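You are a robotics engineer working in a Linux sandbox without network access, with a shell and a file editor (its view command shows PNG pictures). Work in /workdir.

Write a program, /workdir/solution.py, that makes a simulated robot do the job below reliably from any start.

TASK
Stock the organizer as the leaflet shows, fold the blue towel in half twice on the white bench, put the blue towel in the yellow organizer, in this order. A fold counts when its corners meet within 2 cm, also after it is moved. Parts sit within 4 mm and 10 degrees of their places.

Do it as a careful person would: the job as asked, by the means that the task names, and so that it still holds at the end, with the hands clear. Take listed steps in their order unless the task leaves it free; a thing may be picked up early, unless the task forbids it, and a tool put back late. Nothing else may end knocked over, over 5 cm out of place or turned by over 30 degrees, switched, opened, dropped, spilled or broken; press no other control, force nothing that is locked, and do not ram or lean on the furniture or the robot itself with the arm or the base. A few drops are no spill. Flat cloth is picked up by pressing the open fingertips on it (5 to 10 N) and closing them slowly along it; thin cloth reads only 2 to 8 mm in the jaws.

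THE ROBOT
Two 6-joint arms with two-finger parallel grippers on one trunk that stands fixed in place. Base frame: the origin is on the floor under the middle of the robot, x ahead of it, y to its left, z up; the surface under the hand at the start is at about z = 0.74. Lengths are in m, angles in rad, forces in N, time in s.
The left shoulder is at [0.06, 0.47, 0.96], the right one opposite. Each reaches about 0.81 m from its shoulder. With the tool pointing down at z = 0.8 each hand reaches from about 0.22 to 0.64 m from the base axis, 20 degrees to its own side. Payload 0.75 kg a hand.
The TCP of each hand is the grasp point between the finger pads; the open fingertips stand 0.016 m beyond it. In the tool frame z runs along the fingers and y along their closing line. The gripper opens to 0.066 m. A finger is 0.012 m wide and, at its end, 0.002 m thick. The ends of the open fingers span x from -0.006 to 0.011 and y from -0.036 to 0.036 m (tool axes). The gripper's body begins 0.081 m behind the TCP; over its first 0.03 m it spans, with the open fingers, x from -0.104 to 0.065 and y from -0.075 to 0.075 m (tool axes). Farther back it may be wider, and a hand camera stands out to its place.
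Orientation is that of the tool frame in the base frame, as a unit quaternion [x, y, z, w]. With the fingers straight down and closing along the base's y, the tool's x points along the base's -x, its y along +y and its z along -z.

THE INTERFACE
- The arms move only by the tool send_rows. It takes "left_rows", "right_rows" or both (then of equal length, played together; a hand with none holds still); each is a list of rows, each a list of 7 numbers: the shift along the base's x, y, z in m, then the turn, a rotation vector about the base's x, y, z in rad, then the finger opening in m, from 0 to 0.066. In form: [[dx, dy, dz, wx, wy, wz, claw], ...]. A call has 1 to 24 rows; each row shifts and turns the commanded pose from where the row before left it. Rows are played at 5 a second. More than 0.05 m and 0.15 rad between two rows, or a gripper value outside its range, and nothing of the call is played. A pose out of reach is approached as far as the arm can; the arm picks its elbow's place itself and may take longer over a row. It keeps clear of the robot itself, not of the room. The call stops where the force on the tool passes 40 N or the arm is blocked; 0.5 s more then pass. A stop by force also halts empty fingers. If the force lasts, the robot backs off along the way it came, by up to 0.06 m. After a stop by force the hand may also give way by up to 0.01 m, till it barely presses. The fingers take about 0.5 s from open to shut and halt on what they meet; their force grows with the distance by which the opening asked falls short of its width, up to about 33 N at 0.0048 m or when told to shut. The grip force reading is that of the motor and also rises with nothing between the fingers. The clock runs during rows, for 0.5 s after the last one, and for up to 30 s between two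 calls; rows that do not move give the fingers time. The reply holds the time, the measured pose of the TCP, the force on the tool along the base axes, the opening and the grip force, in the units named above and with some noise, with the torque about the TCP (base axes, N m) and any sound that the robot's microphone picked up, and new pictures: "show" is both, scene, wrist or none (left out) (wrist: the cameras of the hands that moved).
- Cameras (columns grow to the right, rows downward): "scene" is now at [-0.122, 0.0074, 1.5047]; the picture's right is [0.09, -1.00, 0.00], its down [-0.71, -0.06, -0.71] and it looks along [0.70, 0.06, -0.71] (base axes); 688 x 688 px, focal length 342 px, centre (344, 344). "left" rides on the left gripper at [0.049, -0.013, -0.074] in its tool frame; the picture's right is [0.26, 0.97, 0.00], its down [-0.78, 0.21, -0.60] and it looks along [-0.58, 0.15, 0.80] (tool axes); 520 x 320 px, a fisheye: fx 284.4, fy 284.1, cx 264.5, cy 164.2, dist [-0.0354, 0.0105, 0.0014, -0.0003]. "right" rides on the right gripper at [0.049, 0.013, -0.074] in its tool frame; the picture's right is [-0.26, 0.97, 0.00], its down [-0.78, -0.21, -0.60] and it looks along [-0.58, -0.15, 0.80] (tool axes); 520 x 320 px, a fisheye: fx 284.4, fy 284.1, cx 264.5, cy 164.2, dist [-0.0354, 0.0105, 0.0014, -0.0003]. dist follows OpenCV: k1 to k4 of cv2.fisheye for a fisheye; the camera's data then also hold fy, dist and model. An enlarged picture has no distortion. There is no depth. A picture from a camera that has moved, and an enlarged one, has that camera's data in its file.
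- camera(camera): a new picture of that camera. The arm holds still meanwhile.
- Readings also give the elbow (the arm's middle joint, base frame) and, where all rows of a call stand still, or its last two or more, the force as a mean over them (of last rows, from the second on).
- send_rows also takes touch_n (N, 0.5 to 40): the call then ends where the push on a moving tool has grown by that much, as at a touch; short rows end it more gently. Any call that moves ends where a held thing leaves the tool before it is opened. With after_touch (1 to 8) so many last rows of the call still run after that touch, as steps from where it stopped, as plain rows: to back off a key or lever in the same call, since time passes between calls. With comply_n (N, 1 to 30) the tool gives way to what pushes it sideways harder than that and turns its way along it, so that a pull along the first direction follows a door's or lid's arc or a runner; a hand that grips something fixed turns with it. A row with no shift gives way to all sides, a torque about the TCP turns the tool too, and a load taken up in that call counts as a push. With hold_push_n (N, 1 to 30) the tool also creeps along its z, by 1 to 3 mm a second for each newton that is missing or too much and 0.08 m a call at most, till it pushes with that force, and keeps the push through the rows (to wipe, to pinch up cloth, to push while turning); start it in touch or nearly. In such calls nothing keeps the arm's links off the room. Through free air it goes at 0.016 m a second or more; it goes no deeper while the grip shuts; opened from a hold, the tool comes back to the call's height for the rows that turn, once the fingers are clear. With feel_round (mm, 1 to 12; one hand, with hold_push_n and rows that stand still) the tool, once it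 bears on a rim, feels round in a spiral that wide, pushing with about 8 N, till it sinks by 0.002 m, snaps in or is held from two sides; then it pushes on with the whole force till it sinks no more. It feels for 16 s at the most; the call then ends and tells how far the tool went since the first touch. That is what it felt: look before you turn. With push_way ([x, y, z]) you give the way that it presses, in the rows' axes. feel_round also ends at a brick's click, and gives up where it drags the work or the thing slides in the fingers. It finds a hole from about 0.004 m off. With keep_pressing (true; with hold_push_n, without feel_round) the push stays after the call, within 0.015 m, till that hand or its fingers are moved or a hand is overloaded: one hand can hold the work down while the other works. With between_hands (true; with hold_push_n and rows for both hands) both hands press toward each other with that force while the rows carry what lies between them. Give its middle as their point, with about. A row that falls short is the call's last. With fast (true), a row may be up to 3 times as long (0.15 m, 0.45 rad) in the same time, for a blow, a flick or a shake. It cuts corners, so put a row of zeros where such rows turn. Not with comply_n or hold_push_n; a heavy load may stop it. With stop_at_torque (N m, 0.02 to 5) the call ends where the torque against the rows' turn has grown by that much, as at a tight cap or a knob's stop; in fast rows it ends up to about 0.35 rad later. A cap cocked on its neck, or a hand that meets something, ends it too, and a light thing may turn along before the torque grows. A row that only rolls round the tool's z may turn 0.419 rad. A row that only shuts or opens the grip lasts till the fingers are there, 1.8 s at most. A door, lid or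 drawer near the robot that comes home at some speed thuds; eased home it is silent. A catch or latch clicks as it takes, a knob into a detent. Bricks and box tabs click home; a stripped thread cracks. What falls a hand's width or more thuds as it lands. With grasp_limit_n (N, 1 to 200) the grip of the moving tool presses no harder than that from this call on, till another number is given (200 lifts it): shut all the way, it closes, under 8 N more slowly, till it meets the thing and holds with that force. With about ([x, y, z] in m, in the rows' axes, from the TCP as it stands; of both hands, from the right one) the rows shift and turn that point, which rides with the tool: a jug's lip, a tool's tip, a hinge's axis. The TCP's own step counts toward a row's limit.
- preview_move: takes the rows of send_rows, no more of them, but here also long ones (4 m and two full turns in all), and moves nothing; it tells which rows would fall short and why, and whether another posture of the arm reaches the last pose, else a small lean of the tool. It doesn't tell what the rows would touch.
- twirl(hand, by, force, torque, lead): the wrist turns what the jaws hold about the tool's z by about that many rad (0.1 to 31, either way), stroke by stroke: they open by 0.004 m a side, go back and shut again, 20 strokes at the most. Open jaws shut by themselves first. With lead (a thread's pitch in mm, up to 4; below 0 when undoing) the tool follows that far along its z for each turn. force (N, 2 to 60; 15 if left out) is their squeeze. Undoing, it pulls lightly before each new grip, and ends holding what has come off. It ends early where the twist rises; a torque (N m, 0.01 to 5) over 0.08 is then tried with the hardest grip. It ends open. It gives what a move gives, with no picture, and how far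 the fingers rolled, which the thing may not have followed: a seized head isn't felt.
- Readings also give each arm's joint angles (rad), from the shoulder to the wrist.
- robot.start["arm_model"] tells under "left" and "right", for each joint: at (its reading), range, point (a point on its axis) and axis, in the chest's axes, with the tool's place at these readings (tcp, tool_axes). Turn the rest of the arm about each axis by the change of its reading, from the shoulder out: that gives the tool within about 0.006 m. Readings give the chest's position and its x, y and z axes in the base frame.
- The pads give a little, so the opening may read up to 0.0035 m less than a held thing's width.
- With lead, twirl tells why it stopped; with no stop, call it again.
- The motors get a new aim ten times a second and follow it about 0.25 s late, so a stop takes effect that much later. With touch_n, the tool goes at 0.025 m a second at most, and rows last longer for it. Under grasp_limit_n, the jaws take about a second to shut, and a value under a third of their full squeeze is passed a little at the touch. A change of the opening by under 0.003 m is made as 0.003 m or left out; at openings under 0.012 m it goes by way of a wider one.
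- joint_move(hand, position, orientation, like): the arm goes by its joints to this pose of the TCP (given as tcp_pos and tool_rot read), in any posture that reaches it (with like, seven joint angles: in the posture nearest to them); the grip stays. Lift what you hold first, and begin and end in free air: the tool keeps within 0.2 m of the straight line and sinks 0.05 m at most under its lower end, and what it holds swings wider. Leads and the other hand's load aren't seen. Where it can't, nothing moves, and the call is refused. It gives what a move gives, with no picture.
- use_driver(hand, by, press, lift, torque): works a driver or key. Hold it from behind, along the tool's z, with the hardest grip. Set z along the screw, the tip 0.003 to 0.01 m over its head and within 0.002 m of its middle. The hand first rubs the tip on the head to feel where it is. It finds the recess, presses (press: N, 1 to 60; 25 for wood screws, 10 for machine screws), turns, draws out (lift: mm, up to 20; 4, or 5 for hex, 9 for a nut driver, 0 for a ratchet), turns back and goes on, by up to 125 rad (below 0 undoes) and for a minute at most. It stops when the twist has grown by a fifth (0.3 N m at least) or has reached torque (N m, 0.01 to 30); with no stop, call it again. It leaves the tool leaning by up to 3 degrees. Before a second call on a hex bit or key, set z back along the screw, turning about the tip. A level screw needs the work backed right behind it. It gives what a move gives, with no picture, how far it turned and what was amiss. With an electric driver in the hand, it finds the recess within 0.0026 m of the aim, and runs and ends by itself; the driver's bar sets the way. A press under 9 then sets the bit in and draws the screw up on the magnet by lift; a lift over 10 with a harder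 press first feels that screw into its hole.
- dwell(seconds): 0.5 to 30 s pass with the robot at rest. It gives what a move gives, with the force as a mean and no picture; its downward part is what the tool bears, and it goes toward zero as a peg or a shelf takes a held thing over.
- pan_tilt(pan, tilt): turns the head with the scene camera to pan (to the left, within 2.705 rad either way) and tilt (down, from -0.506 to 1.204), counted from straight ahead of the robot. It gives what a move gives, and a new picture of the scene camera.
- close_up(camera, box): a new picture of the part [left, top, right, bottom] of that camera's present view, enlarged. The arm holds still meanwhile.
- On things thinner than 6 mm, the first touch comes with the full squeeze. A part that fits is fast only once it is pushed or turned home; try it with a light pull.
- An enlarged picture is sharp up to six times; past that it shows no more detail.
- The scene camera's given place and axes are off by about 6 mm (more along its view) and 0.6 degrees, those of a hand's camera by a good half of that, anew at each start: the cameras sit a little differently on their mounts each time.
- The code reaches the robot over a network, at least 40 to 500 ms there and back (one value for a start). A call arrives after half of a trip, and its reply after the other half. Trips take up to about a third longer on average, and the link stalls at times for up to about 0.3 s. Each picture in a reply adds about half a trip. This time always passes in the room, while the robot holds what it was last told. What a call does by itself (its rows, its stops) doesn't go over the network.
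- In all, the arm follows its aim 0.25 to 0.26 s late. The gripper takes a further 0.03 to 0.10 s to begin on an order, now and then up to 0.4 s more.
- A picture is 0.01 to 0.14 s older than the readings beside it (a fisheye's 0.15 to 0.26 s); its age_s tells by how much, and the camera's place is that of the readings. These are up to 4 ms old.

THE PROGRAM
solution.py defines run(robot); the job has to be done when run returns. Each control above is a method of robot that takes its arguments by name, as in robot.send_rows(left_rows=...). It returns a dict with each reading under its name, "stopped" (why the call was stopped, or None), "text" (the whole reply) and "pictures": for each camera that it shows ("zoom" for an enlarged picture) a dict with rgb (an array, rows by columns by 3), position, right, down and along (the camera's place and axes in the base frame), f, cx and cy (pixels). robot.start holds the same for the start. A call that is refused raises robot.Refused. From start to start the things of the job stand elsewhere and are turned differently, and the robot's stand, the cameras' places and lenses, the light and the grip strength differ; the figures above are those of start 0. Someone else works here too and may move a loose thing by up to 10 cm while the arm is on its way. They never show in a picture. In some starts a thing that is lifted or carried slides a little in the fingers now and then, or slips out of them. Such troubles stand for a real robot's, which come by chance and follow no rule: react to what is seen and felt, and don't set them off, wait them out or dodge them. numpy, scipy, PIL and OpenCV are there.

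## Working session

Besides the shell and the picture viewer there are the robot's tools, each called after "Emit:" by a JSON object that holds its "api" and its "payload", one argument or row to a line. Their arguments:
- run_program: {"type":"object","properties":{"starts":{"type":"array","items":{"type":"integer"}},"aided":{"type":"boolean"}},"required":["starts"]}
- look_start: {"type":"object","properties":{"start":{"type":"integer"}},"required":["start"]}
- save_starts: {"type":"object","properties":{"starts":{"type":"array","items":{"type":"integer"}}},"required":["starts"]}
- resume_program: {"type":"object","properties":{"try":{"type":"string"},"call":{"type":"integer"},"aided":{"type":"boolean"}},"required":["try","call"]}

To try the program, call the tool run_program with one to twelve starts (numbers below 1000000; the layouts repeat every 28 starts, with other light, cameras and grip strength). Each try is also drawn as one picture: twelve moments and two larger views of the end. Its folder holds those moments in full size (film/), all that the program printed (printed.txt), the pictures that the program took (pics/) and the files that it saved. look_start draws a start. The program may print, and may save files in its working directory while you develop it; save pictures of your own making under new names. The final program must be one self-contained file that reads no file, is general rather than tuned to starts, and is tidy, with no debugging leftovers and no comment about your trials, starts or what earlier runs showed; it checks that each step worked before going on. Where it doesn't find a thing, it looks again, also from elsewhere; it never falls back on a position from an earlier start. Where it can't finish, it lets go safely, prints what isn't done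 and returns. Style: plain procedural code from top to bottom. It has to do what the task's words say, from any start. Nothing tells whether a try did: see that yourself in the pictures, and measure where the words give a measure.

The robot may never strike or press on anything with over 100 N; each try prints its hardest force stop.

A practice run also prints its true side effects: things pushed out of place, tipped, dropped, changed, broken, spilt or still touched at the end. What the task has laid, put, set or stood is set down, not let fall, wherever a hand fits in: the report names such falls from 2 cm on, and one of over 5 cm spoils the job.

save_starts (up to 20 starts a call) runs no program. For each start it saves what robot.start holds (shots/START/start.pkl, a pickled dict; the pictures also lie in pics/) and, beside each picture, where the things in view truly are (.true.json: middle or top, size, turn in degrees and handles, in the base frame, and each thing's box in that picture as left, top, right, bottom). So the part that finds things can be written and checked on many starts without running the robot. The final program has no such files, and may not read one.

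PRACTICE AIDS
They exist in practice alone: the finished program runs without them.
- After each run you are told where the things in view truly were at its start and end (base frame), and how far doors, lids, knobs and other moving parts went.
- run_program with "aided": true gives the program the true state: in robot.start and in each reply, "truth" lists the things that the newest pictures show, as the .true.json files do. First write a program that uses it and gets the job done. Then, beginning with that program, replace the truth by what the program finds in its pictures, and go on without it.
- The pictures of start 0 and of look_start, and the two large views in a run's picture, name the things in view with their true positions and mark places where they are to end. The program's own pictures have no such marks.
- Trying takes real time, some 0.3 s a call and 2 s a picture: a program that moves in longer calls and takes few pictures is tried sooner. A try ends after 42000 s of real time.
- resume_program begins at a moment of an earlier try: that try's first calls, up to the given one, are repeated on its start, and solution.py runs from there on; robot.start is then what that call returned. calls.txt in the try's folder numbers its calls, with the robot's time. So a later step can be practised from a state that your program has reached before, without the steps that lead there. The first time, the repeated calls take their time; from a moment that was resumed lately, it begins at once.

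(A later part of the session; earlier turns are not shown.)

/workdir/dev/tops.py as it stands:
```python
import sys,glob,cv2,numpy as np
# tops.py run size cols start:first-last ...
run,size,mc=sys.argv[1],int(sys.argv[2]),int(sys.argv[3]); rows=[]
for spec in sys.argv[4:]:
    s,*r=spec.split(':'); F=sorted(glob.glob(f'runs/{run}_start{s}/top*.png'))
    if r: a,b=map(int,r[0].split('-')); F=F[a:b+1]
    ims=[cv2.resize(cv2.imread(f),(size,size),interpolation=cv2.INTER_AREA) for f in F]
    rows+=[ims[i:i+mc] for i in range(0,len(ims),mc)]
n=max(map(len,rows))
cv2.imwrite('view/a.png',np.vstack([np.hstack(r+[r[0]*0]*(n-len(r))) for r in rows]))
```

Emit:
{"api": "run_program", "payload": {
  "starts": [0,1,2,3,4,6,7,8,9,13,21,23],
  "aided": true
}}

```text
start 0: the program ran to its end; ended at 605 s after 309 calls; force stops 0; side effects: shop towel is still touched; picture: runs/080_start0/film.png
truly, at the start (base frame, m): yellow organizer middle [0.462, 0.026, 0.755], turned -81.0 degrees; brass pipe nipple middle [0.318, -0.196, 0.759], turned -177.0 degrees; brass pipe nipple middle [0.632, -0.241, 0.765], turned 127.0 degrees; brass pipe nipple middle [0.553, -0.187, 0.772], turned 106.0 degrees; brass pipe nipple middle [0.576, -0.286, 0.778], turned -31.0 degrees; brass pipe nipple middle [0.661, -0.173, 0.784], turned -54.0 degrees; brass pipe nipple middle [0.438, -0.279, 0.791], turned -87.0 degrees; black pipe nipple middle [0.552, -0.35, 0.759], turned -84.0 degrees; black pipe nipple middle [0.343, -0.355, 0.765], turned -179.0 degrees; black pipe nipple middle [0.451, -0.177, 0.772], turned -65.0 degrees; black pipe nipple middle [0.296, -0.277, 0.778], turned 66.0 degrees; black pipe nipple middle [0.35, -0.257, 0.784], turned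 119.0 degrees; black pipe nipple middle [0.504, -0.215, 0.791], turned 176.0 degrees; blue towel middle [0.475, 0.37, 0.755], its own corners [[0.439, 0.372, 0.741], [0.402, 0.289, 0.764], [0.508, 0.244, 0.741], [0.585, 0.468, 0.741]], 36% lying open; white bench top [0.595, 0.215, 0.74], turned -90.0 degrees; yellow organizer top [0.516, 0.034, 0.744], turned -81.0 degrees
truly, at the end (base frame, m): yellow organizer middle [0.499, -0.236, 0.755], turned -83.0 degrees; brass pipe nipple middle [0.317, -0.201, 0.759], turned 171.0 degrees; brass pipe nipple middle [0.648, -0.357, 0.765], turned 128.0 degrees; brass pipe nipple middle [0.574, -0.367, 0.772], turned 108.0 degrees; brass pipe nipple middle [0.595, -0.364, 0.778], turned -6.0 degrees; brass pipe nipple middle [0.673, -0.201, 0.784], turned -31.0 degrees; brass pipe nipple middle [0.45, -0.382, 0.791], turned -92.0 degrees; black pipe nipple middle [0.551, -0.372, 0.759], turned -94.0 degrees; black pipe nipple middle [0.336, -0.372, 0.765], turned 149.0 degrees; black pipe nipple middle [0.478, -0.381, 0.772], turned -72.0 degrees; black pipe nipple middle [0.296, -0.277, 0.778], turned 66.0 degrees; black pipe nipple middle [0.369, -0.394, 0.784], turned 134.0 degrees; black pipe nipple middle [0.525, -0.375, 0.791], turned 176.0 degrees; blue towel middle [0.357, 0.353, 0.876], its own corners [[0.282, 0.385, 0.828], [0.389, 0.329, 0.741], [0.336, 0.328, 0.792], [0.361, 0.356, 1.078]], 17% lying open; white bench top [0.595, 0.215, 0.74], turned -90.0 degrees; yellow organizer top [0.553, -0.23, 0.744], turned -83.0 degrees

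start 1: the program ran to its end; ended at 607 s after 316 calls; force stops 0; side effects: shop towel is still touched; picture: runs/080_start1/film.png
truly, at the start (base frame, m): yellow organizer middle [0.446, -0.05, 0.755], turned -85.0 degrees; brass pipe nipple middle [0.336, -0.472, 0.759], turned 51.0 degrees; brass pipe nipple middle [0.516, -0.472, 0.765], turned -138.0 degrees; brass pipe nipple middle [0.331, -0.346, 0.772], turned -148.0 degrees; brass pipe nipple middle [0.554, -0.382, 0.778], turned -109.0 degrees; brass pipe nipple middle [0.467, -0.331, 0.784], turned -79.0 degrees; brass pipe nipple middle [0.523, -0.337, 0.791], turned -104.0 degrees; black pipe nipple middle [0.323, -0.417, 0.759], turned 140.0 degrees; black pipe nipple middle [0.461, -0.405, 0.765], turned -107.0 degrees; black pipe nipple middle [0.614, -0.409, 0.772], turned -130.0 degrees; black pipe nipple middle [0.602, -0.286, 0.778], turned -171.0 degrees; black pipe nipple middle [0.404, -0.255, 0.784], turned 164.0 degrees; black pipe nipple middle [0.399, -0.379, 0.791], turned -154.0 degrees; blue towel middle [0.504, 0.28, 0.757], its own corners [[0.467, 0.289, 0.741], [0.41, 0.219, 0.771], [0.48, 0.223, 0.769], [0.613, 0.371, 0.741]], 29% lying open; white bench top [0.595, 0.115, 0.74], turned -90.0 degrees; yellow organizer top [0.501, -0.045, 0.744], turned -85.0 degrees
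truly, at the end (base frame, m): yellow organizer middle [0.465, -0.235, 0.755], turned -84.0 degrees; brass pipe nipple middle [0.336, -0.472, 0.759], turned 51.0 degrees; brass pipe nipple middle [0.336, -0.388, 0.772], turned -147.0 degrees; brass pipe nipple middle [0.526, -0.368, 0.791], turned -106.0 degrees; black pipe nipple middle [0.323, -0.417, 0.759], turned 140.0 degrees; black pipe nipple middle [0.614, -0.409, 0.772], turned -130.0 degrees; black pipe nipple middle [0.613, -0.361, 0.778], turned -170.0 degrees; blue towel middle [0.409, 0.136, 0.742], its own corners [[0.354, 0.288, 0.748], [0.355, -0.001, 0.742], [0.547, -0.016, 0.741], [0.562, 0.279, 0.741]], 79% lying open; white bench top [0.595, 0.115, 0.74], turned -90.0 degrees; yellow organizer top [0.52, -0.229, 0.744], turned -84.0 degrees

start 2: the program ran to its end; ended at 606 s after 309 calls; force stops 1, the hardest at 40 N; side effects: shop towel is still touched; picture: runs/080_start2/film.png
truly, at the start (base frame, m): yellow organizer middle [0.496, -0.048, 0.755], turned -92.0 degrees; brass pipe nipple middle [0.428, -0.571, 0.759], turned -101.0 degrees; brass pipe nipple middle [0.574, -0.489, 0.765], turned -70.0 degrees; brass pipe nipple middle [0.501, -0.33, 0.772], turned 42.0 degrees; brass pipe nipple middle [0.412, -0.303, 0.778], turned -93.0 degrees; brass pipe nipple middle [0.498, -0.497, 0.784], turned -75.0 degrees; brass pipe nipple middle [0.469, -0.414, 0.791], turned -71.0 degrees; black pipe nipple middle [0.575, -0.31, 0.759], turned -9.0 degrees; black pipe nipple middle [0.295, -0.163, 0.765], turned -162.0 degrees; black pipe nipple middle [0.402, -0.382, 0.772], turned 151.0 degrees; black pipe nipple middle [0.494, -0.55, 0.778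], turned 115.0 degrees; black pipe nipple middle [0.408, -0.444, 0.784], turned 148.0 degrees; black pipe nipple middle [0.682, -0.489, 0.791], turned -122.0 degrees; blue towel middle [0.528, 0.185, 0.757], its own corners [[0.49, 0.174, 0.741], [0.49, 0.097, 0.776], [0.531, 0.08, 0.779], [0.66, 0.287, 0.741]], 37% lying open; white bench top [0.595, 0.015, 0.74], turned -90.0 degrees; yellow organizer top [0.551, -0.05, 0.744], turned -92.0 degrees
truly, at the end (base frame, m): yellow organizer middle [0.499, -0.224, 0.755], turned -87.0 degrees; brass pipe nipple middle [0.428, -0.571, 0.759], turned -101.0 degrees; brass pipe nipple middle [0.574, -0.489, 0.765], turned -70.0 degrees; brass pipe nipple middle [0.503, -0.363, 0.772], turned 39.0 degrees; brass pipe nipple middle [0.417, -0.368, 0.778], turned -98.0 degrees; brass pipe nipple middle [0.498, -0.497, 0.784], turned -75.0 degrees; brass pipe nipple middle [0.469, -0.414, 0.791], turned -71.0 degrees; black pipe nipple middle [0.58, -0.361, 0.759], turned -10.0 degrees; black pipe nipple middle [0.295, -0.163, 0.765], turned -162.0 degrees; black pipe nipple middle [0.401, -0.384, 0.772], turned 149.0 degrees; black pipe nipple middle [0.494, -0.55, 0.778], turned 115.0 degrees; black pipe nipple middle [0.408, -0.444, 0.784], turned 148.0 degrees; black pipe nipple middle [0.682, -0.489, 0.791], turned -122.0 degrees; blue towel middle [0.361, 0.175, 0.956], its own corners [[0.348, 0.028, 1.069], [0.369, 0.031, 0.811], [0.4, 0.355, 0.848], [0.384, 0.307, 1.043]], 16% lying open; white bench top [0.595, 0.015, 0.74], turned -90.0 degrees; yellow organizer top [0.554, -0.221, 0.744], turned -87.0 degrees

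start 3: the program ran to its end; ended at 293 s after 165 calls; force stops 0; side effects: shop towel on the floor; picture: runs/080_start3/film.png
truly, at the start (base frame, m): yellow organizer middle [0.454, 0.026, 0.755], turned -97.0 degrees; brass pipe nipple middle [0.612, -0.342, 0.759], turned -51.0 degrees; brass pipe nipple middle [0.526, -0.206, 0.765], turned -89.0 degrees; brass pipe nipple middle [0.437, -0.463, 0.772], turned 41.0 degrees; brass pipe nipple middle [0.469, -0.266, 0.778], turned -14.0 degrees; brass pipe nipple middle [0.562, -0.349, 0.784], turned -77.0 degrees; brass pipe nipple middle [0.322, -0.283, 0.791], turned -83.0 degrees; black pipe nipple middle [0.282, -0.424, 0.759], turned -104.0 degrees; black pipe nipple middle [0.622, -0.466, 0.765], turned -30.0 degrees; black pipe nipple middle [0.497, -0.489, 0.772], turned 43.0 degrees; black pipe nipple middle [0.578, -0.289, 0.778], turned 92.0 degrees; black pipe nipple middle [0.479, -0.374, 0.784], turned -3.0 degrees; black pipe nipple middle [0.708, -0.415, 0.791], turned 74.0 degrees; blue towel middle [0.442, 0.368, 0.759], its own corners [[0.412, 0.346, 0.741], [0.407, 0.279, 0.771], [0.415, 0.29, 0.766], [0.477, 0.482, 0.741]], 27% lying open; white bench top [0.595, 0.115, 0.74], turned -90.0 degrees; yellow organizer top [0.508, 0.019, 0.744], turned -97.0 degrees
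truly, at the end (base frame, m): yellow organizer middle [0.445, -0.219, 0.755], turned -90.0 degrees; brass pipe nipple middle [0.613, -0.356, 0.759], turned -45.0 degrees; brass pipe nipple middle [0.527, -0.357, 0.765], turned -101.0 degrees; brass pipe nipple middle [0.437, -0.463, 0.772], turned 41.0 degrees; brass pipe nipple middle [0.47, -0.357, 0.778], turned -13.0 degrees; brass pipe nipple middle [0.559, -0.357, 0.784], turned -81.0 degrees; brass pipe nipple middle [0.323, -0.358, 0.791], turned -78.0 degrees; black pipe nipple middle [0.282, -0.424, 0.759], turned -104.0 degrees; black pipe nipple middle [0.622, -0.466, 0.765], turned -30.0 degrees; black pipe nipple middle [0.497, -0.489, 0.772], turned 43.0 degrees; black pipe nipple middle [0.583, -0.36, 0.778], turned 92.0 degrees; black pipe nipple middle [0.48, -0.379, 0.784], turned -2.0 degrees; black pipe nipple middle [0.708, -0.415, 0.791], turned 74.0 degrees; blue towel middle [0.259, 0.119, 0.016], its own corners [[0.162, 0.198, 0.023], [0.264, 0.299, 0.002], [0.321, 0.187, 0.014], [0.222, 0.004, 0.047]], 39% lying open; white bench top [0.595, 0.115, 0.74], turned -90.0 degrees; yellow organizer top [0.5, -0.219, 0.744], turned -90.0 degrees

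start 4: the program ran to its end; ended at 401 s after 194 calls; force stops 2, the hardest at 57 N; side effects: none; picture: runs/080_start4/film.png
truly, at the start (base frame, m): yellow organizer middle [0.461, -0.116, 0.755], turned -77.0 degrees; brass pipe nipple middle [0.355, -0.426, 0.759], turned -150.0 degrees; brass pipe nipple middle [0.473, -0.485, 0.765], turned -69.0 degrees; brass pipe nipple middle [0.483, -0.543, 0.772], turned 27.0 degrees; brass pipe nipple middle [0.467, -0.326, 0.778], turned -135.0 degrees; brass pipe nipple middle [0.417, -0.4, 0.784], turned -84.0 degrees; brass pipe nipple middle [0.46, -0.404, 0.791], turned -114.0 degrees; black pipe nipple middle [0.606, -0.369, 0.759], turned -52.0 degrees; black pipe nipple middle [0.307, -0.377, 0.765], turned 61.0 degrees; black pipe nipple middle [0.297, -0.431, 0.772], turned -125.0 degrees; black pipe nipple middle [0.533, -0.572, 0.778], turned -158.0 degrees; black pipe nipple middle [0.301, -0.547, 0.784], turned -127.0 degrees; black pipe nipple middle [0.285, -0.485, 0.791], turned -60.0 degrees; blue towel middle [0.546, 0.248, 0.757], its own corners [[0.511, 0.255, 0.741], [0.455, 0.204, 0.759], [0.48, 0.204, 0.758], [0.665, 0.303, 0.741]], 30% lying open; white bench top [0.595, 0.015, 0.74], turned -90.0 degrees; yellow organizer top [0.515, -0.103, 0.744], turned -77.0 degrees
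truly, at the end (base frame, m): yellow organizer middle [0.46, -0.112, 0.755], turned -76.0 degrees; brass pipe nipple middle [0.355, -0.426, 0.759], turned -150.0 degrees; brass pipe nipple middle [0.473, -0.485, 0.765], turned -69.0 degrees; brass pipe nipple middle [0.483, -0.543, 0.772], turned 27.0 degrees; brass pipe nipple middle [0.516, -0.371, 0.75], turned -99.0 degrees; brass pipe nipple middle [0.417, -0.4, 0.784], turned -84.0 degrees; brass pipe nipple middle [0.514, -0.402, 0.751], turned -83.0 degrees; black pipe nipple middle [0.606, -0.369, 0.759], turned -52.0 degrees; black pipe nipple middle [0.307, -0.377, 0.765], turned 61.0 degrees; black pipe nipple middle [0.297, -0.431, 0.772], turned -125.0 degrees; black pipe nipple middle [0.533, -0.572, 0.778], turned -158.0 degrees; black pipe nipple middle [0.301, -0.547, 0.784], turned -127.0 degrees; black pipe nipple middle [0.285, -0.485, 0.791], turned -60.0 degrees; blue towel middle [0.503, -0.11, 0.749], its own corners [[0.403, -0.082, 0.748], [0.406, -0.065, 0.75], [0.409, -0.083, 0.752], [0.427, -0.09, 0.746]], 27% lying open; white bench top [0.595, 0.015, 0.74], turned -90.0 degrees; yellow organizer top [0.513, -0.098, 0.744], turned -76.0 degrees

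start 6: the program ran to its end; ended at 609 s after 278 calls; force stops 0; side effects: shop towel is still touched; picture: runs/080_start6/film.png
truly, at the start (base frame, m): yellow organizer middle [0.545, 0.011, 0.755], turned 4.0 degrees; brass pipe nipple middle [0.48, -0.306, 0.759], turned -107.0 degrees; brass pipe nipple middle [0.571, -0.476, 0.765], turned 33.0 degrees; brass pipe nipple middle [0.42, -0.244, 0.772], turned 158.0 degrees; brass pipe nipple middle [0.664, -0.391, 0.778], turned -115.0 degrees; brass pipe nipple middle [0.544, -0.302, 0.784], turned -59.0 degrees; brass pipe nipple middle [0.573, -0.247, 0.791], turned -77.0 degrees; black pipe nipple middle [0.694, -0.209, 0.759], turned 169.0 degrees; black pipe nipple middle [0.39, -0.454, 0.765], turned 31.0 degrees; black pipe nipple middle [0.612, -0.393, 0.772], turned -93.0 degrees; black pipe nipple middle [0.657, -0.459, 0.778], turned -100.0 degrees; black pipe nipple middle [0.497, -0.37, 0.784], turned 50.0 degrees; black pipe nipple middle [0.487, -0.462, 0.791], turned -159.0 degrees; blue towel middle [0.6, 0.361, 0.758], its own corners [[0.577, 0.347, 0.741], [0.552, 0.28, 0.76], [0.653, 0.236, 0.741], [0.686, 0.464, 0.741]], 31% lying open; white bench top [0.695, 0.115, 0.74], turned -90.0 degrees; yellow organizer top [0.541, 0.066, 0.744], turned 4.0 degrees
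truly, at the end (base frame, m): yellow organizer middle [0.568, -0.213, 0.755], turned 11.0 degrees; brass pipe nipple middle [0.486, -0.407, 0.759], turned -120.0 degrees; brass pipe nipple middle [0.571, -0.476, 0.765], turned 33.0 degrees; brass pipe nipple middle [0.42, -0.244, 0.772], turned 158.0 degrees; brass pipe nipple middle [0.664, -0.391, 0.778], turned -115.0 degrees; brass pipe nipple middle [0.56, -0.393, 0.784], turned -66.0 degrees; brass pipe nipple middle [0.595, -0.386, 0.791], turned -74.0 degrees; black pipe nipple middle [0.725, -0.364, 0.759], turned 176.0 degrees; black pipe nipple middle [0.39, -0.454, 0.765], turned 31.0 degrees; black pipe nipple middle [0.615, -0.398, 0.772], turned -91.0 degrees; black pipe nipple middle [0.657, -0.459, 0.778], turned -100.0 degrees; black pipe nipple middle [0.509, -0.406, 0.784], turned 63.0 degrees; black pipe nipple middle [0.487, -0.462, 0.791], turned -159.0 degrees; blue towel middle [0.48, 0.051, 0.98], its own corners [[0.466, 0.133, 0.802], [0.477, -0.036, 0.936], [0.488, 0.031, 1.201], [0.447, 0.001, 0.926]], 14% lying open; white bench top [0.695, 0.115, 0.74], turned -90.0 degrees; yellow organizer top [0.557, -0.159, 0.744], turned 11.0 degrees

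start 7: the program ran to its end; ended at 606 s after 338 calls; force stops 0; side effects: none; picture: runs/080_start7/film.png
truly, at the start (base frame, m): yellow organizer middle [0.514, 0.013, 0.755], turned -59.0 degrees; brass pipe nipple middle [0.39, -0.431, 0.759], turned -79.0 degrees; brass pipe nipple middle [0.627, -0.418, 0.765], turned -92.0 degrees; brass pipe nipple middle [0.658, -0.353, 0.772], turned 11.0 degrees; brass pipe nipple middle [0.317, -0.402, 0.778], turned -113.0 degrees; brass pipe nipple middle [0.546, -0.348, 0.784], turned -71.0 degrees; brass pipe nipple middle [0.603, -0.295, 0.791], turned -93.0 degrees; black pipe nipple middle [0.33, -0.281, 0.759], turned -46.0 degrees; black pipe nipple middle [0.455, -0.307, 0.765], turned 80.0 degrees; black pipe nipple middle [0.506, -0.253, 0.772], turned -53.0 degrees; black pipe nipple middle [0.413, -0.247, 0.778], turned 46.0 degrees; black pipe nipple middle [0.685, -0.255, 0.784], turned 71.0 degrees; black pipe nipple middle [0.376, -0.366, 0.791], turned -1.0 degrees; blue towel middle [0.542, 0.415, 0.759], its own corners [[0.508, 0.411, 0.741], [0.472, 0.345, 0.779], [0.486, 0.354, 0.769], [0.66, 0.499, 0.741]], 28% lying open; white bench top [0.645, 0.165, 0.74], turned -90.0 degrees; yellow organizer top [0.561, 0.041, 0.744], turned -59.0 degrees
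truly, at the end (base frame, m): yellow organizer middle [0.574, -0.187, 0.755], turned -80.0 degrees; brass pipe nipple middle [0.39, -0.431, 0.759], turned -79.0 degrees; brass pipe nipple middle [0.627, -0.418, 0.765], turned -92.0 degrees; brass pipe nipple middle [0.658, -0.353, 0.772], turned 11.0 degrees; brass pipe nipple middle [0.317, -0.402, 0.778], turned -113.0 degrees; brass pipe nipple middle [0.546, -0.348, 0.784], turned -71.0 degrees; brass pipe nipple middle [0.607, -0.322, 0.791], turned -92.0 degrees; black pipe nipple middle [0.33, -0.281, 0.759], turned -46.0 degrees; black pipe nipple middle [0.462, -0.349, 0.765], turned 81.0 degrees; black pipe nipple middle [0.52, -0.339, 0.772], turned -47.0 degrees; black pipe nipple middle [0.404, -0.254, 0.778], turned 36.0 degrees; black pipe nipple middle [0.695, -0.31, 0.784], turned 67.0 degrees; black pipe nipple middle [0.376, -0.366, 0.791], turned -1.0 degrees; blue towel middle [0.428, 0.145, 0.749], its own corners [[0.397, 0.156, 0.741], [0.518, 0.312, 0.767], [0.335, 0.069, 0.749], [0.394, -0.044, 0.741]], 50% lying open; white bench top [0.645, 0.165, 0.74], turned -90.0 degrees; yellow organizer top [0.629, -0.178, 0.744], turned -80.0 degrees

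start 8: the program ran to its end; ended at 609 s after 293 calls; force stops 2, the hardest at 40 N; side effects: shop towel is still touched; picture: runs/080_start8/film.png
truly, at the start (base frame, m): yellow organizer middle [0.463, 0.069, 0.755], turned -90.0 degrees; brass pipe nipple middle [0.351, -0.344, 0.759], turned -5.0 degrees; brass pipe nipple middle [0.392, -0.268, 0.765], turned 15.0 degrees; brass pipe nipple middle [0.575, -0.324, 0.772], turned -14.0 degrees; brass pipe nipple middle [0.585, -0.185, 0.778], turned -59.0 degrees; brass pipe nipple middle [0.66, -0.266, 0.784], turned -92.0 degrees; brass pipe nipple middle [0.402, -0.135, 0.791], turned -70.0 degrees; black pipe nipple middle [0.542, -0.383, 0.759], turned -26.0 degrees; black pipe nipple middle [0.44, -0.207, 0.765], turned 59.0 degrees; black pipe nipple middle [0.319, -0.215, 0.772], turned -148.0 degrees; black pipe nipple middle [0.31, -0.29, 0.778], turned -125.0 degrees; black pipe nipple middle [0.387, -0.215, 0.784], turned 111.0 degrees; black pipe nipple middle [0.578, -0.233, 0.791], turned -139.0 degrees; blue towel middle [0.55, 0.379, 0.755], its own corners [[0.518, 0.353, 0.741], [0.513, 0.286, 0.771], [0.61, 0.261, 0.741], [0.599, 0.508, 0.741]], 34% lying open; white bench top [0.595, 0.215, 0.74], turned -90.0 degrees; yellow organizer top [0.518, 0.069, 0.744], turned -90.0 degrees
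truly, at the end (base frame, m): yellow organizer middle [0.474, -0.222, 0.755], turned -88.0 degrees; brass pipe nipple middle [0.57, -0.381, 0.772], turned -28.0 degrees; brass pipe nipple middle [0.603, -0.356, 0.778], turned -39.0 degrees; brass pipe nipple middle [0.66, -0.266, 0.784], turned -92.0 degrees; black pipe nipple middle [0.542, -0.383, 0.759], turned -26.0 degrees; black pipe nipple middle [0.331, -0.367, 0.772], turned -145.0 degrees; black pipe nipple middle [0.298, -0.323, 0.778], turned -162.0 degrees; black pipe nipple middle [0.58, -0.36, 0.791], turned -162.0 degrees; blue towel middle [0.441, 0.123, 0.742], its own corners [[0.28, 0.278, 0.748], [0.302, 0.002, 0.758], [0.594, -0.034, 0.742], [0.593, 0.247, 0.741]], 97% lying open; white bench top [0.595, 0.215, 0.74], turned -90.0 degrees; yellow organizer top [0.529, -0.22, 0.744], turned -88.0 degrees

start 9: the program ran to its end; ended at 606 s after 292 calls; force stops 2, the hardest at 40 N; side effects: shop towel is still touched; picture: runs/080_start9/film.png
truly, at the start (base frame, m): yellow organizer middle [0.57, 0.001, 0.755], turned -18.0 degrees; brass pipe nipple middle [0.788, -0.383, 0.759], turned -65.0 degrees; brass pipe nipple middle [0.569, -0.362, 0.765], turned 12.0 degrees; brass pipe nipple middle [0.57, -0.409, 0.772], turned -169.0 degrees; brass pipe nipple middle [0.44, -0.252, 0.778], turned 138.0 degrees; brass pipe nipple middle [0.658, -0.392, 0.784], turned -126.0 degrees; brass pipe nipple middle [0.497, -0.302, 0.791], turned -124.0 degrees; black pipe nipple middle [0.505, -0.496, 0.759], turned -163.0 degrees; black pipe nipple middle [0.493, -0.236, 0.765], turned 21.0 degrees; black pipe nipple middle [0.426, -0.348, 0.772], turned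 -81.0 degrees; black pipe nipple middle [0.725, -0.25, 0.778], turned 43.0 degrees; black pipe nipple middle [0.658, -0.45, 0.784], turned 101.0 degrees; black pipe nipple middle [0.617, -0.306, 0.791], turned -48.0 degrees; blue towel middle [0.629, 0.343, 0.758], its own corners [[0.595, 0.339, 0.741], [0.569, 0.258, 0.757], [0.699, 0.232, 0.741], [0.683, 0.446, 0.741]], 30% lying open; white bench top [0.695, 0.115, 0.74], turned -90.0 degrees; yellow organizer top [0.588, 0.053, 0.744], turned -18.0 degrees
truly, at the end (base frame, m): yellow organizer middle [0.53, -0.277, 0.755], turned 11.0 degrees; brass pipe nipple middle [0.788, -0.383, 0.759], turned -65.0 degrees; brass pipe nipple middle [0.592, -0.444, 0.765], turned 20.0 degrees; brass pipe nipple middle [0.572, -0.448, 0.772], turned 160.0 degrees; brass pipe nipple middle [0.465, -0.468, 0.778], turned 135.0 degrees; brass pipe nipple middle [0.666, -0.43, 0.784], turned -135.0 degrees; brass pipe nipple middle [0.525, -0.457, 0.791], turned -121.0 degrees; black pipe nipple middle [0.505, -0.496, 0.759], turned -163.0 degrees; black pipe nipple middle [0.501, -0.464, 0.765], turned -42.0 degrees; black pipe nipple middle [0.441, -0.476, 0.772], turned -105.0 degrees; black pipe nipple middle [0.725, -0.25, 0.778], turned 43.0 degrees; black pipe nipple middle [0.658, -0.451, 0.784], turned 101.0 degrees; black pipe nipple middle [0.635, -0.438, 0.791], turned -70.0 degrees; blue towel middle [0.535, 0.136, 0.742], its own corners [[0.34, 0.216, 0.741], [0.437, -0.021, 0.766], [0.727, 0.036, 0.741], [0.647, 0.301, 0.741]], 90% lying open; white bench top [0.695, 0.115, 0.74], turned -90.0 degrees; yellow organizer top [0.52, -0.223, 0.744], turned 11.0 degrees

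start 13: the program ran to its end; ended at 607 s after 288 calls; force stops 0; side effects: none; picture: runs/080_start13/film.png
truly, at the start (base frame, m): yellow organizer middle [0.549, 0.05, 0.755], turned -84.0 degrees; brass pipe nipple middle [0.365, -0.392, 0.759], turned 3.0 degrees; brass pipe nipple middle [0.513, -0.13, 0.765], turned 133.0 degrees; brass pipe nipple middle [0.49, -0.4, 0.772], turned 91.0 degrees; brass pipe nipple middle [0.671, -0.443, 0.778], turned -31.0 degrees; brass pipe nipple middle [0.747, -0.384, 0.784], turned -51.0 degrees; brass pipe nipple middle [0.493, -0.27, 0.791], turned -124.0 degrees; black pipe nipple middle [0.406, -0.346, 0.759], turned -92.0 degrees; black pipe nipple middle [0.545, -0.246, 0.765], turned -73.0 degrees; black pipe nipple middle [0.44, -0.393, 0.772], turned 69.0 degrees; black pipe nipple middle [0.525, -0.454, 0.778], turned -175.0 degrees; black pipe nipple middle [0.716, -0.496, 0.784], turned 145.0 degrees; black pipe nipple middle [0.569, -0.393, 0.791], turned 28.0 degrees; blue towel middle [0.618, 0.348, 0.758], its own corners [[0.585, 0.332, 0.741], [0.546, 0.269, 0.761], [0.642, 0.233, 0.741], [0.716, 0.42, 0.741]], 31% lying open; white bench top [0.695, 0.115, 0.74], turned -90.0 degrees; yellow organizer top [0.604, 0.056, 0.744], turned -84.0 degrees
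truly, at the end (base frame, m): yellow organizer middle [0.592, -0.25, 0.755], turned -70.0 degrees; brass pipe nipple middle [0.365, -0.392, 0.759], turned 3.0 degrees; brass pipe nipple middle [0.559, -0.41, 0.765], turned 80.0 degrees; brass pipe nipple middle [0.503, -0.43, 0.772], turned 82.0 degrees; brass pipe nipple middle [0.671, -0.443, 0.778], turned -31.0 degrees; brass pipe nipple middle [0.747, -0.384, 0.784], turned -51.0 degrees; brass pipe nipple middle [0.532, -0.42, 0.791], turned -139.0 degrees; black pipe nipple middle [0.406, -0.346, 0.759], turned -92.0 degrees; black pipe nipple middle [0.591, -0.401, 0.765], turned -88.0 degrees; black pipe nipple middle [0.44, -0.393, 0.772], turned 69.0 degrees; black pipe nipple middle [0.525, -0.454, 0.778], turned -175.0 degrees; black pipe nipple middle [0.716, -0.496, 0.784], turned 145.0 degrees; black pipe nipple middle [0.578, -0.423, 0.791], turned 37.0 degrees; blue towel middle [0.446, 0.317, 0.748], its own corners [[0.477, 0.538, 0.754], [0.501, 0.26, 0.742], [0.463, 0.113, 0.741], [0.344, 0.255, 0.741]], 45% lying open; white bench top [0.695, 0.115, 0.74], turned -90.0 degrees; yellow organizer top [0.644, -0.231, 0.744], turned -70.0 degrees

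start 21: the program ran to its end; ended at 613 s after 296 calls; force stops 0; side effects: nip brass on the floor; shop towel is still touched; picture: runs/080_start21/film.png
truly, at the start (base frame, m): yellow organizer middle [0.551, 0.069, 0.755], turned -87.0 degrees; brass pipe nipple middle [0.459, -0.17, 0.759], turned 138.0 degrees; brass pipe nipple middle [0.537, -0.349, 0.765], turned 120.0 degrees; brass pipe nipple middle [0.504, -0.218, 0.772], turned 123.0 degrees; brass pipe nipple middle [0.396, -0.277, 0.778], turned 5.0 degrees; brass pipe nipple middle [0.624, -0.3, 0.784], turned -90.0 degrees; brass pipe nipple middle [0.6, -0.208, 0.791], turned -80.0 degrees; black pipe nipple middle [0.713, -0.266, 0.759], turned 172.0 degrees; black pipe nipple middle [0.656, -0.213, 0.765], turned -73.0 degrees; black pipe nipple middle [0.634, -0.15, 0.772], turned 49.0 degrees; black pipe nipple middle [0.603, -0.356, 0.778], turned -128.0 degrees; black pipe nipple middle [0.496, -0.281, 0.784], turned -35.0 degrees; black pipe nipple middle [0.436, -0.335, 0.791], turned 64.0 degrees; blue towel middle [0.541, 0.403, 0.767], its own corners [[0.524, 0.402, 0.741], [0.476, 0.335, 0.762], [0.484, 0.338, 0.763], [0.579, 0.498, 0.741]], 19% lying open; white bench top [0.695, 0.215, 0.74], turned -90.0 degrees; yellow organizer top [0.606, 0.073, 0.744], turned -87.0 degrees
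truly, at the end (base frame, m): yellow organizer middle [0.584, -0.272, 0.755], turned -65.0 degrees; brass pipe nipple middle [0.428, -0.78, 0.01], turned -99.0 degrees; brass pipe nipple middle [0.579, -0.426, 0.765], turned 127.0 degrees; brass pipe nipple middle [0.561, -0.467, 0.747], turned 129.0 degrees; brass pipe nipple middle [0.393, -0.279, 0.778], turned 1.0 degrees; brass pipe nipple middle [0.658, -0.39, 0.784], turned -100.0 degrees; brass pipe nipple middle [0.639, -0.399, 0.791], turned -129.0 degrees; black pipe nipple middle [0.74, -0.355, 0.759], turned 137.0 degrees; black pipe nipple middle [0.703, -0.372, 0.765], turned -59.0 degrees; black pipe nipple middle [0.68, -0.382, 0.772], turned 32.0 degrees; black pipe nipple middle [0.619, -0.411, 0.778], turned -147.0 degrees; black pipe nipple middle [0.533, -0.489, 0.753], turned -3.0 degrees; black pipe nipple middle [0.468, -0.488, 0.753], turned 7.0 degrees; blue towel middle [0.497, 0.102, 0.749], its own corners [[0.389, -0.016, 0.755], [0.532, 0.195, 0.742], [0.618, -0.009, 0.741], [0.36, 0.13, 0.741]], 42% lying open; white bench top [0.695, 0.215, 0.74], turned -90.0 degrees; yellow organizer top [0.633, -0.248, 0.744], turned -65.0 degrees

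start 23: the program ran to its end; ended at 609 s after 296 calls; force stops 0; side effects: shop towel is still touched; picture: runs/080_start23/film.png
truly, at the start (base frame, m): yellow organizer middle [0.513, -0.088, 0.755], turned -9.0 degrees; brass pipe nipple middle [0.446, -0.528, 0.759], turned -12.0 degrees; brass pipe nipple middle [0.487, -0.492, 0.765], turned 7.0 degrees; brass pipe nipple middle [0.614, -0.506, 0.772], turned 166.0 degrees; brass pipe nipple middle [0.395, -0.448, 0.778], turned -91.0 degrees; brass pipe nipple middle [0.507, -0.45, 0.784], turned -54.0 degrees; brass pipe nipple middle [0.435, -0.374, 0.791], turned -74.0 degrees; black pipe nipple middle [0.63, -0.369, 0.759], turned -26.0 degrees; black pipe nipple middle [0.539, -0.572, 0.765], turned 89.0 degrees; black pipe nipple middle [0.557, -0.481, 0.772], turned -109.0 degrees; black pipe nipple middle [0.474, -0.584, 0.778], turned 1.0 degrees; black pipe nipple middle [0.297, -0.368, 0.784], turned -14.0 degrees; black pipe nipple middle [0.375, -0.304, 0.791], turned -94.0 degrees; blue towel middle [0.504, 0.175, 0.758], its own corners [[0.471, 0.185, 0.741], [0.41, 0.114, 0.774], [0.471, 0.126, 0.769], [0.606, 0.26, 0.741]], 29% lying open; white bench top [0.595, 0.015, 0.74], turned -90.0 degrees; yellow organizer top [0.522, -0.033, 0.744], turned -9.0 degrees
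truly, at the end (base frame, m): yellow organizer middle [0.495, -0.266, 0.755], turned 7.0 degrees; brass pipe nipple middle [0.446, -0.528, 0.759], turned -12.0 degrees; brass pipe nipple middle [0.487, -0.492, 0.765], turned 7.0 degrees; brass pipe nipple middle [0.614, -0.506, 0.772], turned 166.0 degrees; brass pipe nipple middle [0.398, -0.456, 0.778], turned -79.0 degrees; brass pipe nipple middle [0.507, -0.45, 0.784], turned -54.0 degrees; brass pipe nipple middle [0.443, -0.448, 0.791], turned -75.0 degrees; black pipe nipple middle [0.642, -0.429, 0.759], turned -28.0 degrees; black pipe nipple middle [0.539, -0.572, 0.765], turned 89.0 degrees; black pipe nipple middle [0.557, -0.481, 0.772], turned -109.0 degrees; black pipe nipple middle [0.474, -0.584, 0.778], turned 1.0 degrees; black pipe nipple middle [0.297, -0.368, 0.784], turned -14.0 degrees; black pipe nipple middle [0.375, -0.451, 0.791], turned -129.0 degrees; blue towel middle [0.323, 0.462, 0.749], its own corners [[0.228, 0.284, 0.726], [0.28, 0.442, 0.741], [0.385, 0.597, 0.741], [0.436, 0.485, 0.751]], 38% lying open; white bench top [0.595, 0.015, 0.74], turned -90.0 degrees; yellow organizer top [0.488, -0.211, 0.744], turned 7.0 degrees
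```

```bash
cd /workdir; for s in 0 1 2 3 4 6 7 8 9 13 21 23; do echo "== $s"; grep -E "TOP|FOLD|PUT|END|GIVEUP" runs/080_start$s/log.txt | sed -E 's/ \[[-0-9, ]{40,}\]$//; s/^[0-9]+ TOP //; s/\(array.*//' | cut -c1-100 | tr '\n' '|'; echo; done
```

```text
== 0
0 drag 0.00 0.36|1 pair 0.40 0.7|2 pair 0.37 0.93|133   STOP row 3 (right hand): the held thing left the tool; the commanded pose is [-4.1, -2.1, -1.2|3 pair 0.52 0.71|4 pair 0.54 0.83|5 pair 0.32 0.64|6 pair 0.70 0.83|7 pair 0.67 0.88|8 pair 0.76 0.87|9 pair 0.79 0.84|590   STOP row 2 (right hand): the held thing left the tool; the commanded pose is [3.2, -1.1, 2.3] |605 GIVEUP time limit|
== 1
0 drag 0.00 0.29|1 pair 0.20 0.54|2 pair 0.40 0.79|3 pair 0.21 0.75|248   STOP row 2 (right hand): the held thing left the tool; the commanded pose is [2.1, -1.2, 2.2] |249   STOP row 1 (right hand): the held thing left the tool; the commanded pose is [7.4, -3.8, 5.4] |4 drag 0.18 0.42|5 pair 0.28 0.56|6 pair 0.74 0.81|7 pair 0.87 0.84|8 pair 0.94 0.79|507   STOP row 6 (left hand): the held thing left the tool; the commanded pose is  [-3.1, 1.5, 1.6] |9 pair 0.97 0.79|607 GIVEUP time limit|
== 2
0 drag 0.14 0.38|1 pair 0.38 0.51|99   STOP row 1 (right hand): the held thing left the tool; the commanded pose is [-4.2, 3.7, -4.5] |2 drag 0.20 0.38|3 pair 0.31 0.4|4 pair 0.86 0.69|5 pair 0.55 0.89|6 pair 0.34 0.69|398   STOP row 1 (right hand): the force on the tool passed its limit at 40 N (the [4.1, -1.5, -0.1]|7 shake 0.22 0.81|8 drag 0.03 0.29|9 pair 0.27 0.36|10 pair 0.76 0.69|11 pair 0.71 0.83|606 GIVEUP time limit|
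== 3
0 drag 0.00 0.27|1 pair 0.30 0.56|97   STOP row 2 (right hand): the held thing left the tool; the commanded pose is [2.3, -1.5, 3.1] [|2 drag 0.00 0.31|3 drag 0.09 0.33|4 drag 0.00 0.37|5 pair 0.11 0.57|292 GIVEUP the towel is not to be seen|
== 4
0 drag 0.00 0.3|1 drag 0.18 0.39|2 drag 0.00 0.53|3 drag 0.00 0.86|4 pair 0.77 0.87|5 fold 1.0|6 F1 0.51|264 FOLD1 1-2[-3,1,7] 0-3[-18,18,2] True|7 turned 0.52|8 F2 0.26|317 FOLD2 MAX 37 2-0[-10,-3,5] 0-1[-20,12,2] 2-1[-30,9,7] 3-1[-37,-6,0] 0-3[17,18,2] 2-3[7,15,7] Tru|9 staged 0.27|10 T 0.26|365 PUT 1-0[5,16,1] 2-0[5,-2,3] 2-1[0,-18,2] 0-3[-22,13,2] 1-3[-17,29,3] 2-3[-17,11,5] |371   STOP row 3 (right hand): the force on the tool passed its limit at 57 N (the [-3.2, -2.4, -2.0|382   STOP row 2 (right hand): the force on the tool passed its limit at 40 N (the [-1.5, -1.3, 0.1]|399 END MAX 32 1-0[3,17,2] 2-0[6,-1,4] 2-1[3,-18,2] 0-3[-24,8,2] 1-3[-21,25,4] 2-3[-18,7,6]|
== 6
0 drag 0.00 0.31|1 pair 0.25 0.48|2 pair 0.31 0.56|3 drag 0.00 0.79|4 drag 0.00 0.79|231   STOP row 4 (left hand): the held thing left the tool; the commanded pose is  [0.2, -1.4, 0.6] |5 pair 0.39 0.79|6 drag 0.00 0.67|7 shake 0.00 0.7|8 drag 0.00 0.47|9 drag 0.00 0.64|10 drag 0.00 0.64|451   STOP row 7 (left hand): the held thing left the tool; the commanded pose is  [-5.5, -0.4, 0.1]|11 drag 0.00 0.67|12 drag 0.00 0.67|13 drag 0.00 0.68|14 drag 0.00 0.68|15 shake 0.00 0.69|607 GIVEUP time limit|
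== 7
0 drag 0.00 0.28|1 pair 0.24 0.6|2 pair 0.49 0.83|3 pair 0.61 0.93|4 pair 0.80 0.84|5 pair 0.69 0.86|6 pair 0.62 0.82|7 pair 0.50 0.8|8 pair 0.67 0.77|9 pair 0.75 0.78|10 shake 0.74 0.78|11 drag 0.07 0.43|12 drag 0.14 0.5|605 GIVEUP time limit|
== 8
18   STOP row 8 (left hand): the force on the tool passed its limit at 40 N (the  [4.0, -3.1, -3.6] |31   STOP row 6 (left hand): the force on the tool passed its limit at 40 N (the  [6.8, -4.1, -2.4] |0 drag 0.00 0.34|1 pair 0.36 0.5|2 drag 0.21 0.48|3 drag 0.00 0.62|4 drag 0.00 0.61|5 pair 0.14 0.57|6 pair 0.95 0.86|341   STOP row 2 (right hand): the held thing left the tool; the commanded pose is [2.2, -1.0, 3.2] |7 shake 0.12 0.44|8 drag 0.15 0.42|9 drag 0.00 0.51|10 pair 0.34 0.85|11 fold 0.96|529   STOP row 8 (left hand): the held thing left the tool; the commanded pose is  [-1.2, 0.4, 2.8] |12 F1 0.91|543 FOLD1  False|13 pair 0.45 0.91|14 pair 0.67 0.95|609 GIVEUP time limit|
== 9
19   STOP row 7 (left hand): the force on the tool passed its limit at 40 N (the  [-16.4, 4.5, 2.0] |35   STOP row 8 (left hand): the force on the tool passed its limit at 40 N (the  [-9.0, 2.4, 1.1] [|0 drag 0.00 0.3|1 pair 0.39 0.54|2 drag 0.00 0.8|3 pair 0.29 0.84|4 pair 0.13 0.84|5 drag 0.06 0.84|6 drag 0.00 0.81|7 shake 0.00 0.84|8 drag 0.22 0.51|9 pair 0.28 0.52|362   STOP row 1 (left hand): the held thing left the tool; the commanded pose is  [-1.3, 0.7, -0.4]|10 pair 0.47 0.78|11 pair 0.83 0.75|12 drag 0.08 0.77|13 drag 0.03 0.84|14 drag 0.00 0.91|606 GIVEUP time limit|
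== 13
0 drag 0.00 0.31|1 pair 0.41 0.53|2 fold 0.97|194   STOP row 2 (left hand): the held thing left the tool; the commanded pose is  [-6.8, 3.1, -1.0]|3 F1 0.86|211 FOLD1  False|4 pair 0.19 0.86|5 pair 0.33 0.84|6 drag 0.00 0.85|7 pair 0.37 0.85|8 pair 0.38 0.84|514   STOP row 1 (right hand): the held thing left the tool; the commanded pose is [0.5, 0.4, 0.9] [|9 drag 0.10 0.4|10 drag 0.16 0.39|11 shake 0.00 0.45|607 GIVEUP time limit|
== 21
0 drag 0.00 0.19|1 pair 0.20 0.22|2 drag 0.06 0.23|3 drag 0.12 0.28|4 drag 0.00 0.32|5 drag 0.00 0.35|6 pair 0.34 0.36|7 shake 0.00 0.72|8 drag 0.00 0.42|9 drag 0.15 0.42|416   STOP row 4 (left hand): the held thing left the tool; the commanded pose is  [1.5, -1.7, 2.4] |10 pair 0.28 0.42|11 pair 0.31 0.61|520   STOP row 6 (left hand): the held thing left the tool; the commanded pose is  [9.8, -5.6, 1.8] |12 drag 0.12 0.36|13 drag 0.00 0.41|612 GIVEUP time limit|
== 23
0 drag 0.09 0.3|1 drag 0.08 0.34|2 drag 0.00 0.84|3 drag 0.00 0.88|4 pair 0.53 0.85|195   STOP row 2 (left hand): the held thing left the tool; the commanded pose is  [1.9, -0.6, 3.0] |5 drag 0.19 0.27|6 drag 0.12 0.68|7 shake 0.27 0.72|8 drag 0.00 0.28|9 pair 0.31 0.33|368   STOP row 2 (left hand): the held thing left the tool; the commanded pose is  [1.7, -1.3, 1.6] |10 drag 0.01 0.22|11 drag 0.04 0.23|12 drag 0.00 0.25|13 pair 0.13 0.29|14 drag 0.12 0.38|609 GIVEUP time limit|
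```

```bash
cd /workdir; python3 dev/tops.py 080 200 10 0:0-9 1:0-9 7:0-9 2:2-11 13:0-9
```

```text
(no output)
```

View /workdir/view/a.png

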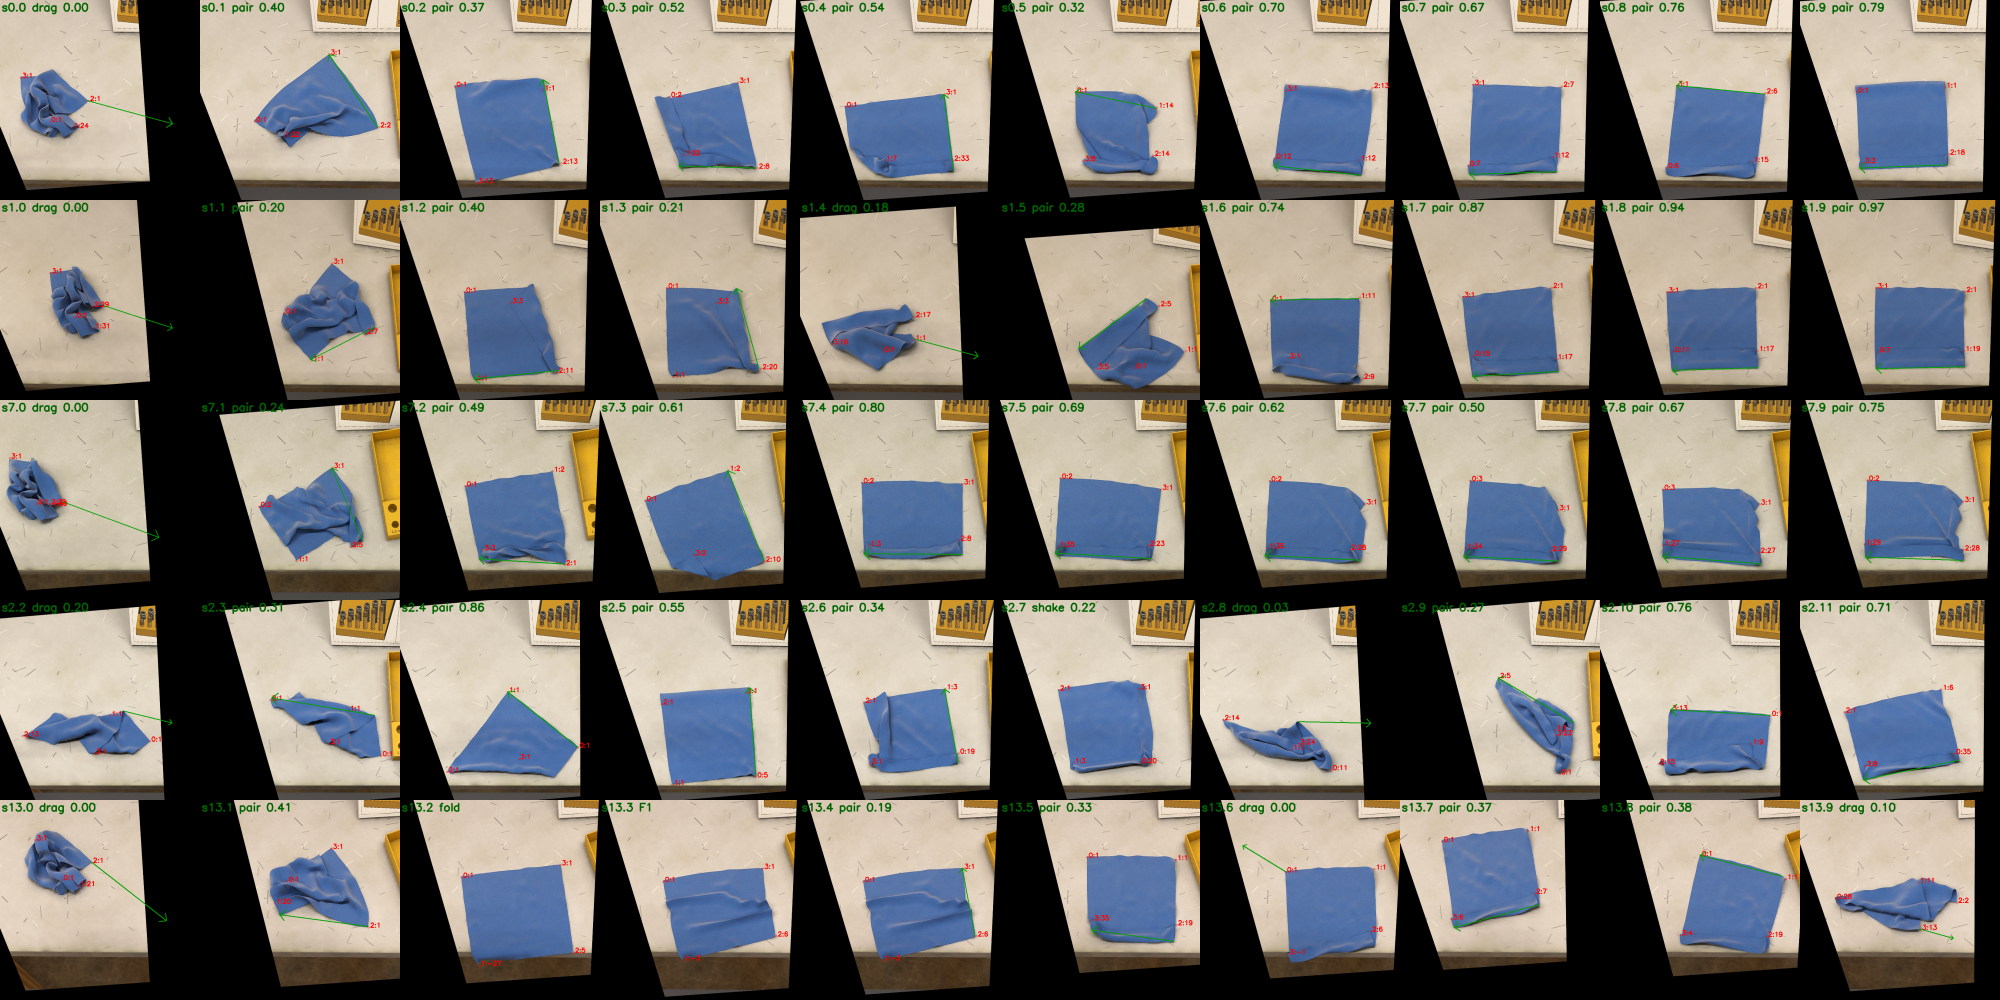

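```bash
cd /workdir; python3 dev/mm.py 080 6 330 0:hang_s:0 0:cast_s:0 0:2 0:hang_s:4 0:cast_s:4 0:6 0:hang_s:5 0:cast_s:5 0:7 7:hang_s:2 7:cast_s:2 7:4 1:hang_s:4 1:cast_s:4 1:7 13:hang_s:1 13:cast_s:1 13:5; grep -E "hang|cast|tips|TOP|closed|spread" runs/080_start0/log.txt | grep -v STOP | cut -c1-110 | sed -n '4,10p;32,47p'
```

```text
79     closed ('right', 0.0022, 'c2[-3,-1,15]')
91     closed ('left', 0.0018, 'c3[10,-2,2]')
91    spread [288] [257] [0.0018, 0.0022]
102    hang [288, 316, 799, 279, 40, 775, 307, 7, 1102, 313, 293, 1079] [] 
102     tips [310, 287, 1087] [312, 20, 1087]
109    cast [627, 318, 741, 589, 48, 741, 430, 11, 846, 440, 296, 827] [] 
125 TOP 2 pair 0.37 0.93 [566, 349, 741, 554, 57, 741, 304, -3, 753, 241, 273, 753]
318     closed ('right', 0.002, 'c1[2,-2,18]')
337     closed ('left', 0.0018, 'c0[0,-1,14]')
337    spread [272] [251] [0.0018, 0.002]
348    hang [311, 298, 1102, 320, 17, 1108, 303, 2, 797, 280, 274, 778] [] 
348     tips [311, 299, 1088] [313, 24, 1087]
355    cast [431, 300, 847, 444, 24, 855, 571, -2, 758, 585, 274, 742] [] 
370 TOP 6 pair 0.70 0.83 [322, 280, 752, 316, 4, 752, 551, -38, 753, 553, 249, 741]
386     closed ('right', 0.002, 'c1[22,-3,11]')
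401     closed ('left', 0.0018, 'c0[11,7,18]')
401    spread [288] [268] [0.0018, 0.002]
410    hang [319, 311, 1104, 338, 36, 1087, 304, -11, 817, 265, 272, 791] [] 
410     tips [310, 302, 1087] [308, 22, 1085]
418    cast [439, 317, 852, 455, 41, 842, 625, -8, 747, 602, 267, 741] [] 
434 TOP 7 pair 0.67 0.88 [301, 303, 747, 326, 26, 752, 561, -4, 747, 572, 290, 741]
447     closed ('right', 0.0022, 'c1[17,-1,15]')
457     closed ('left', 0.002, 'c0[14,13,13]')
```

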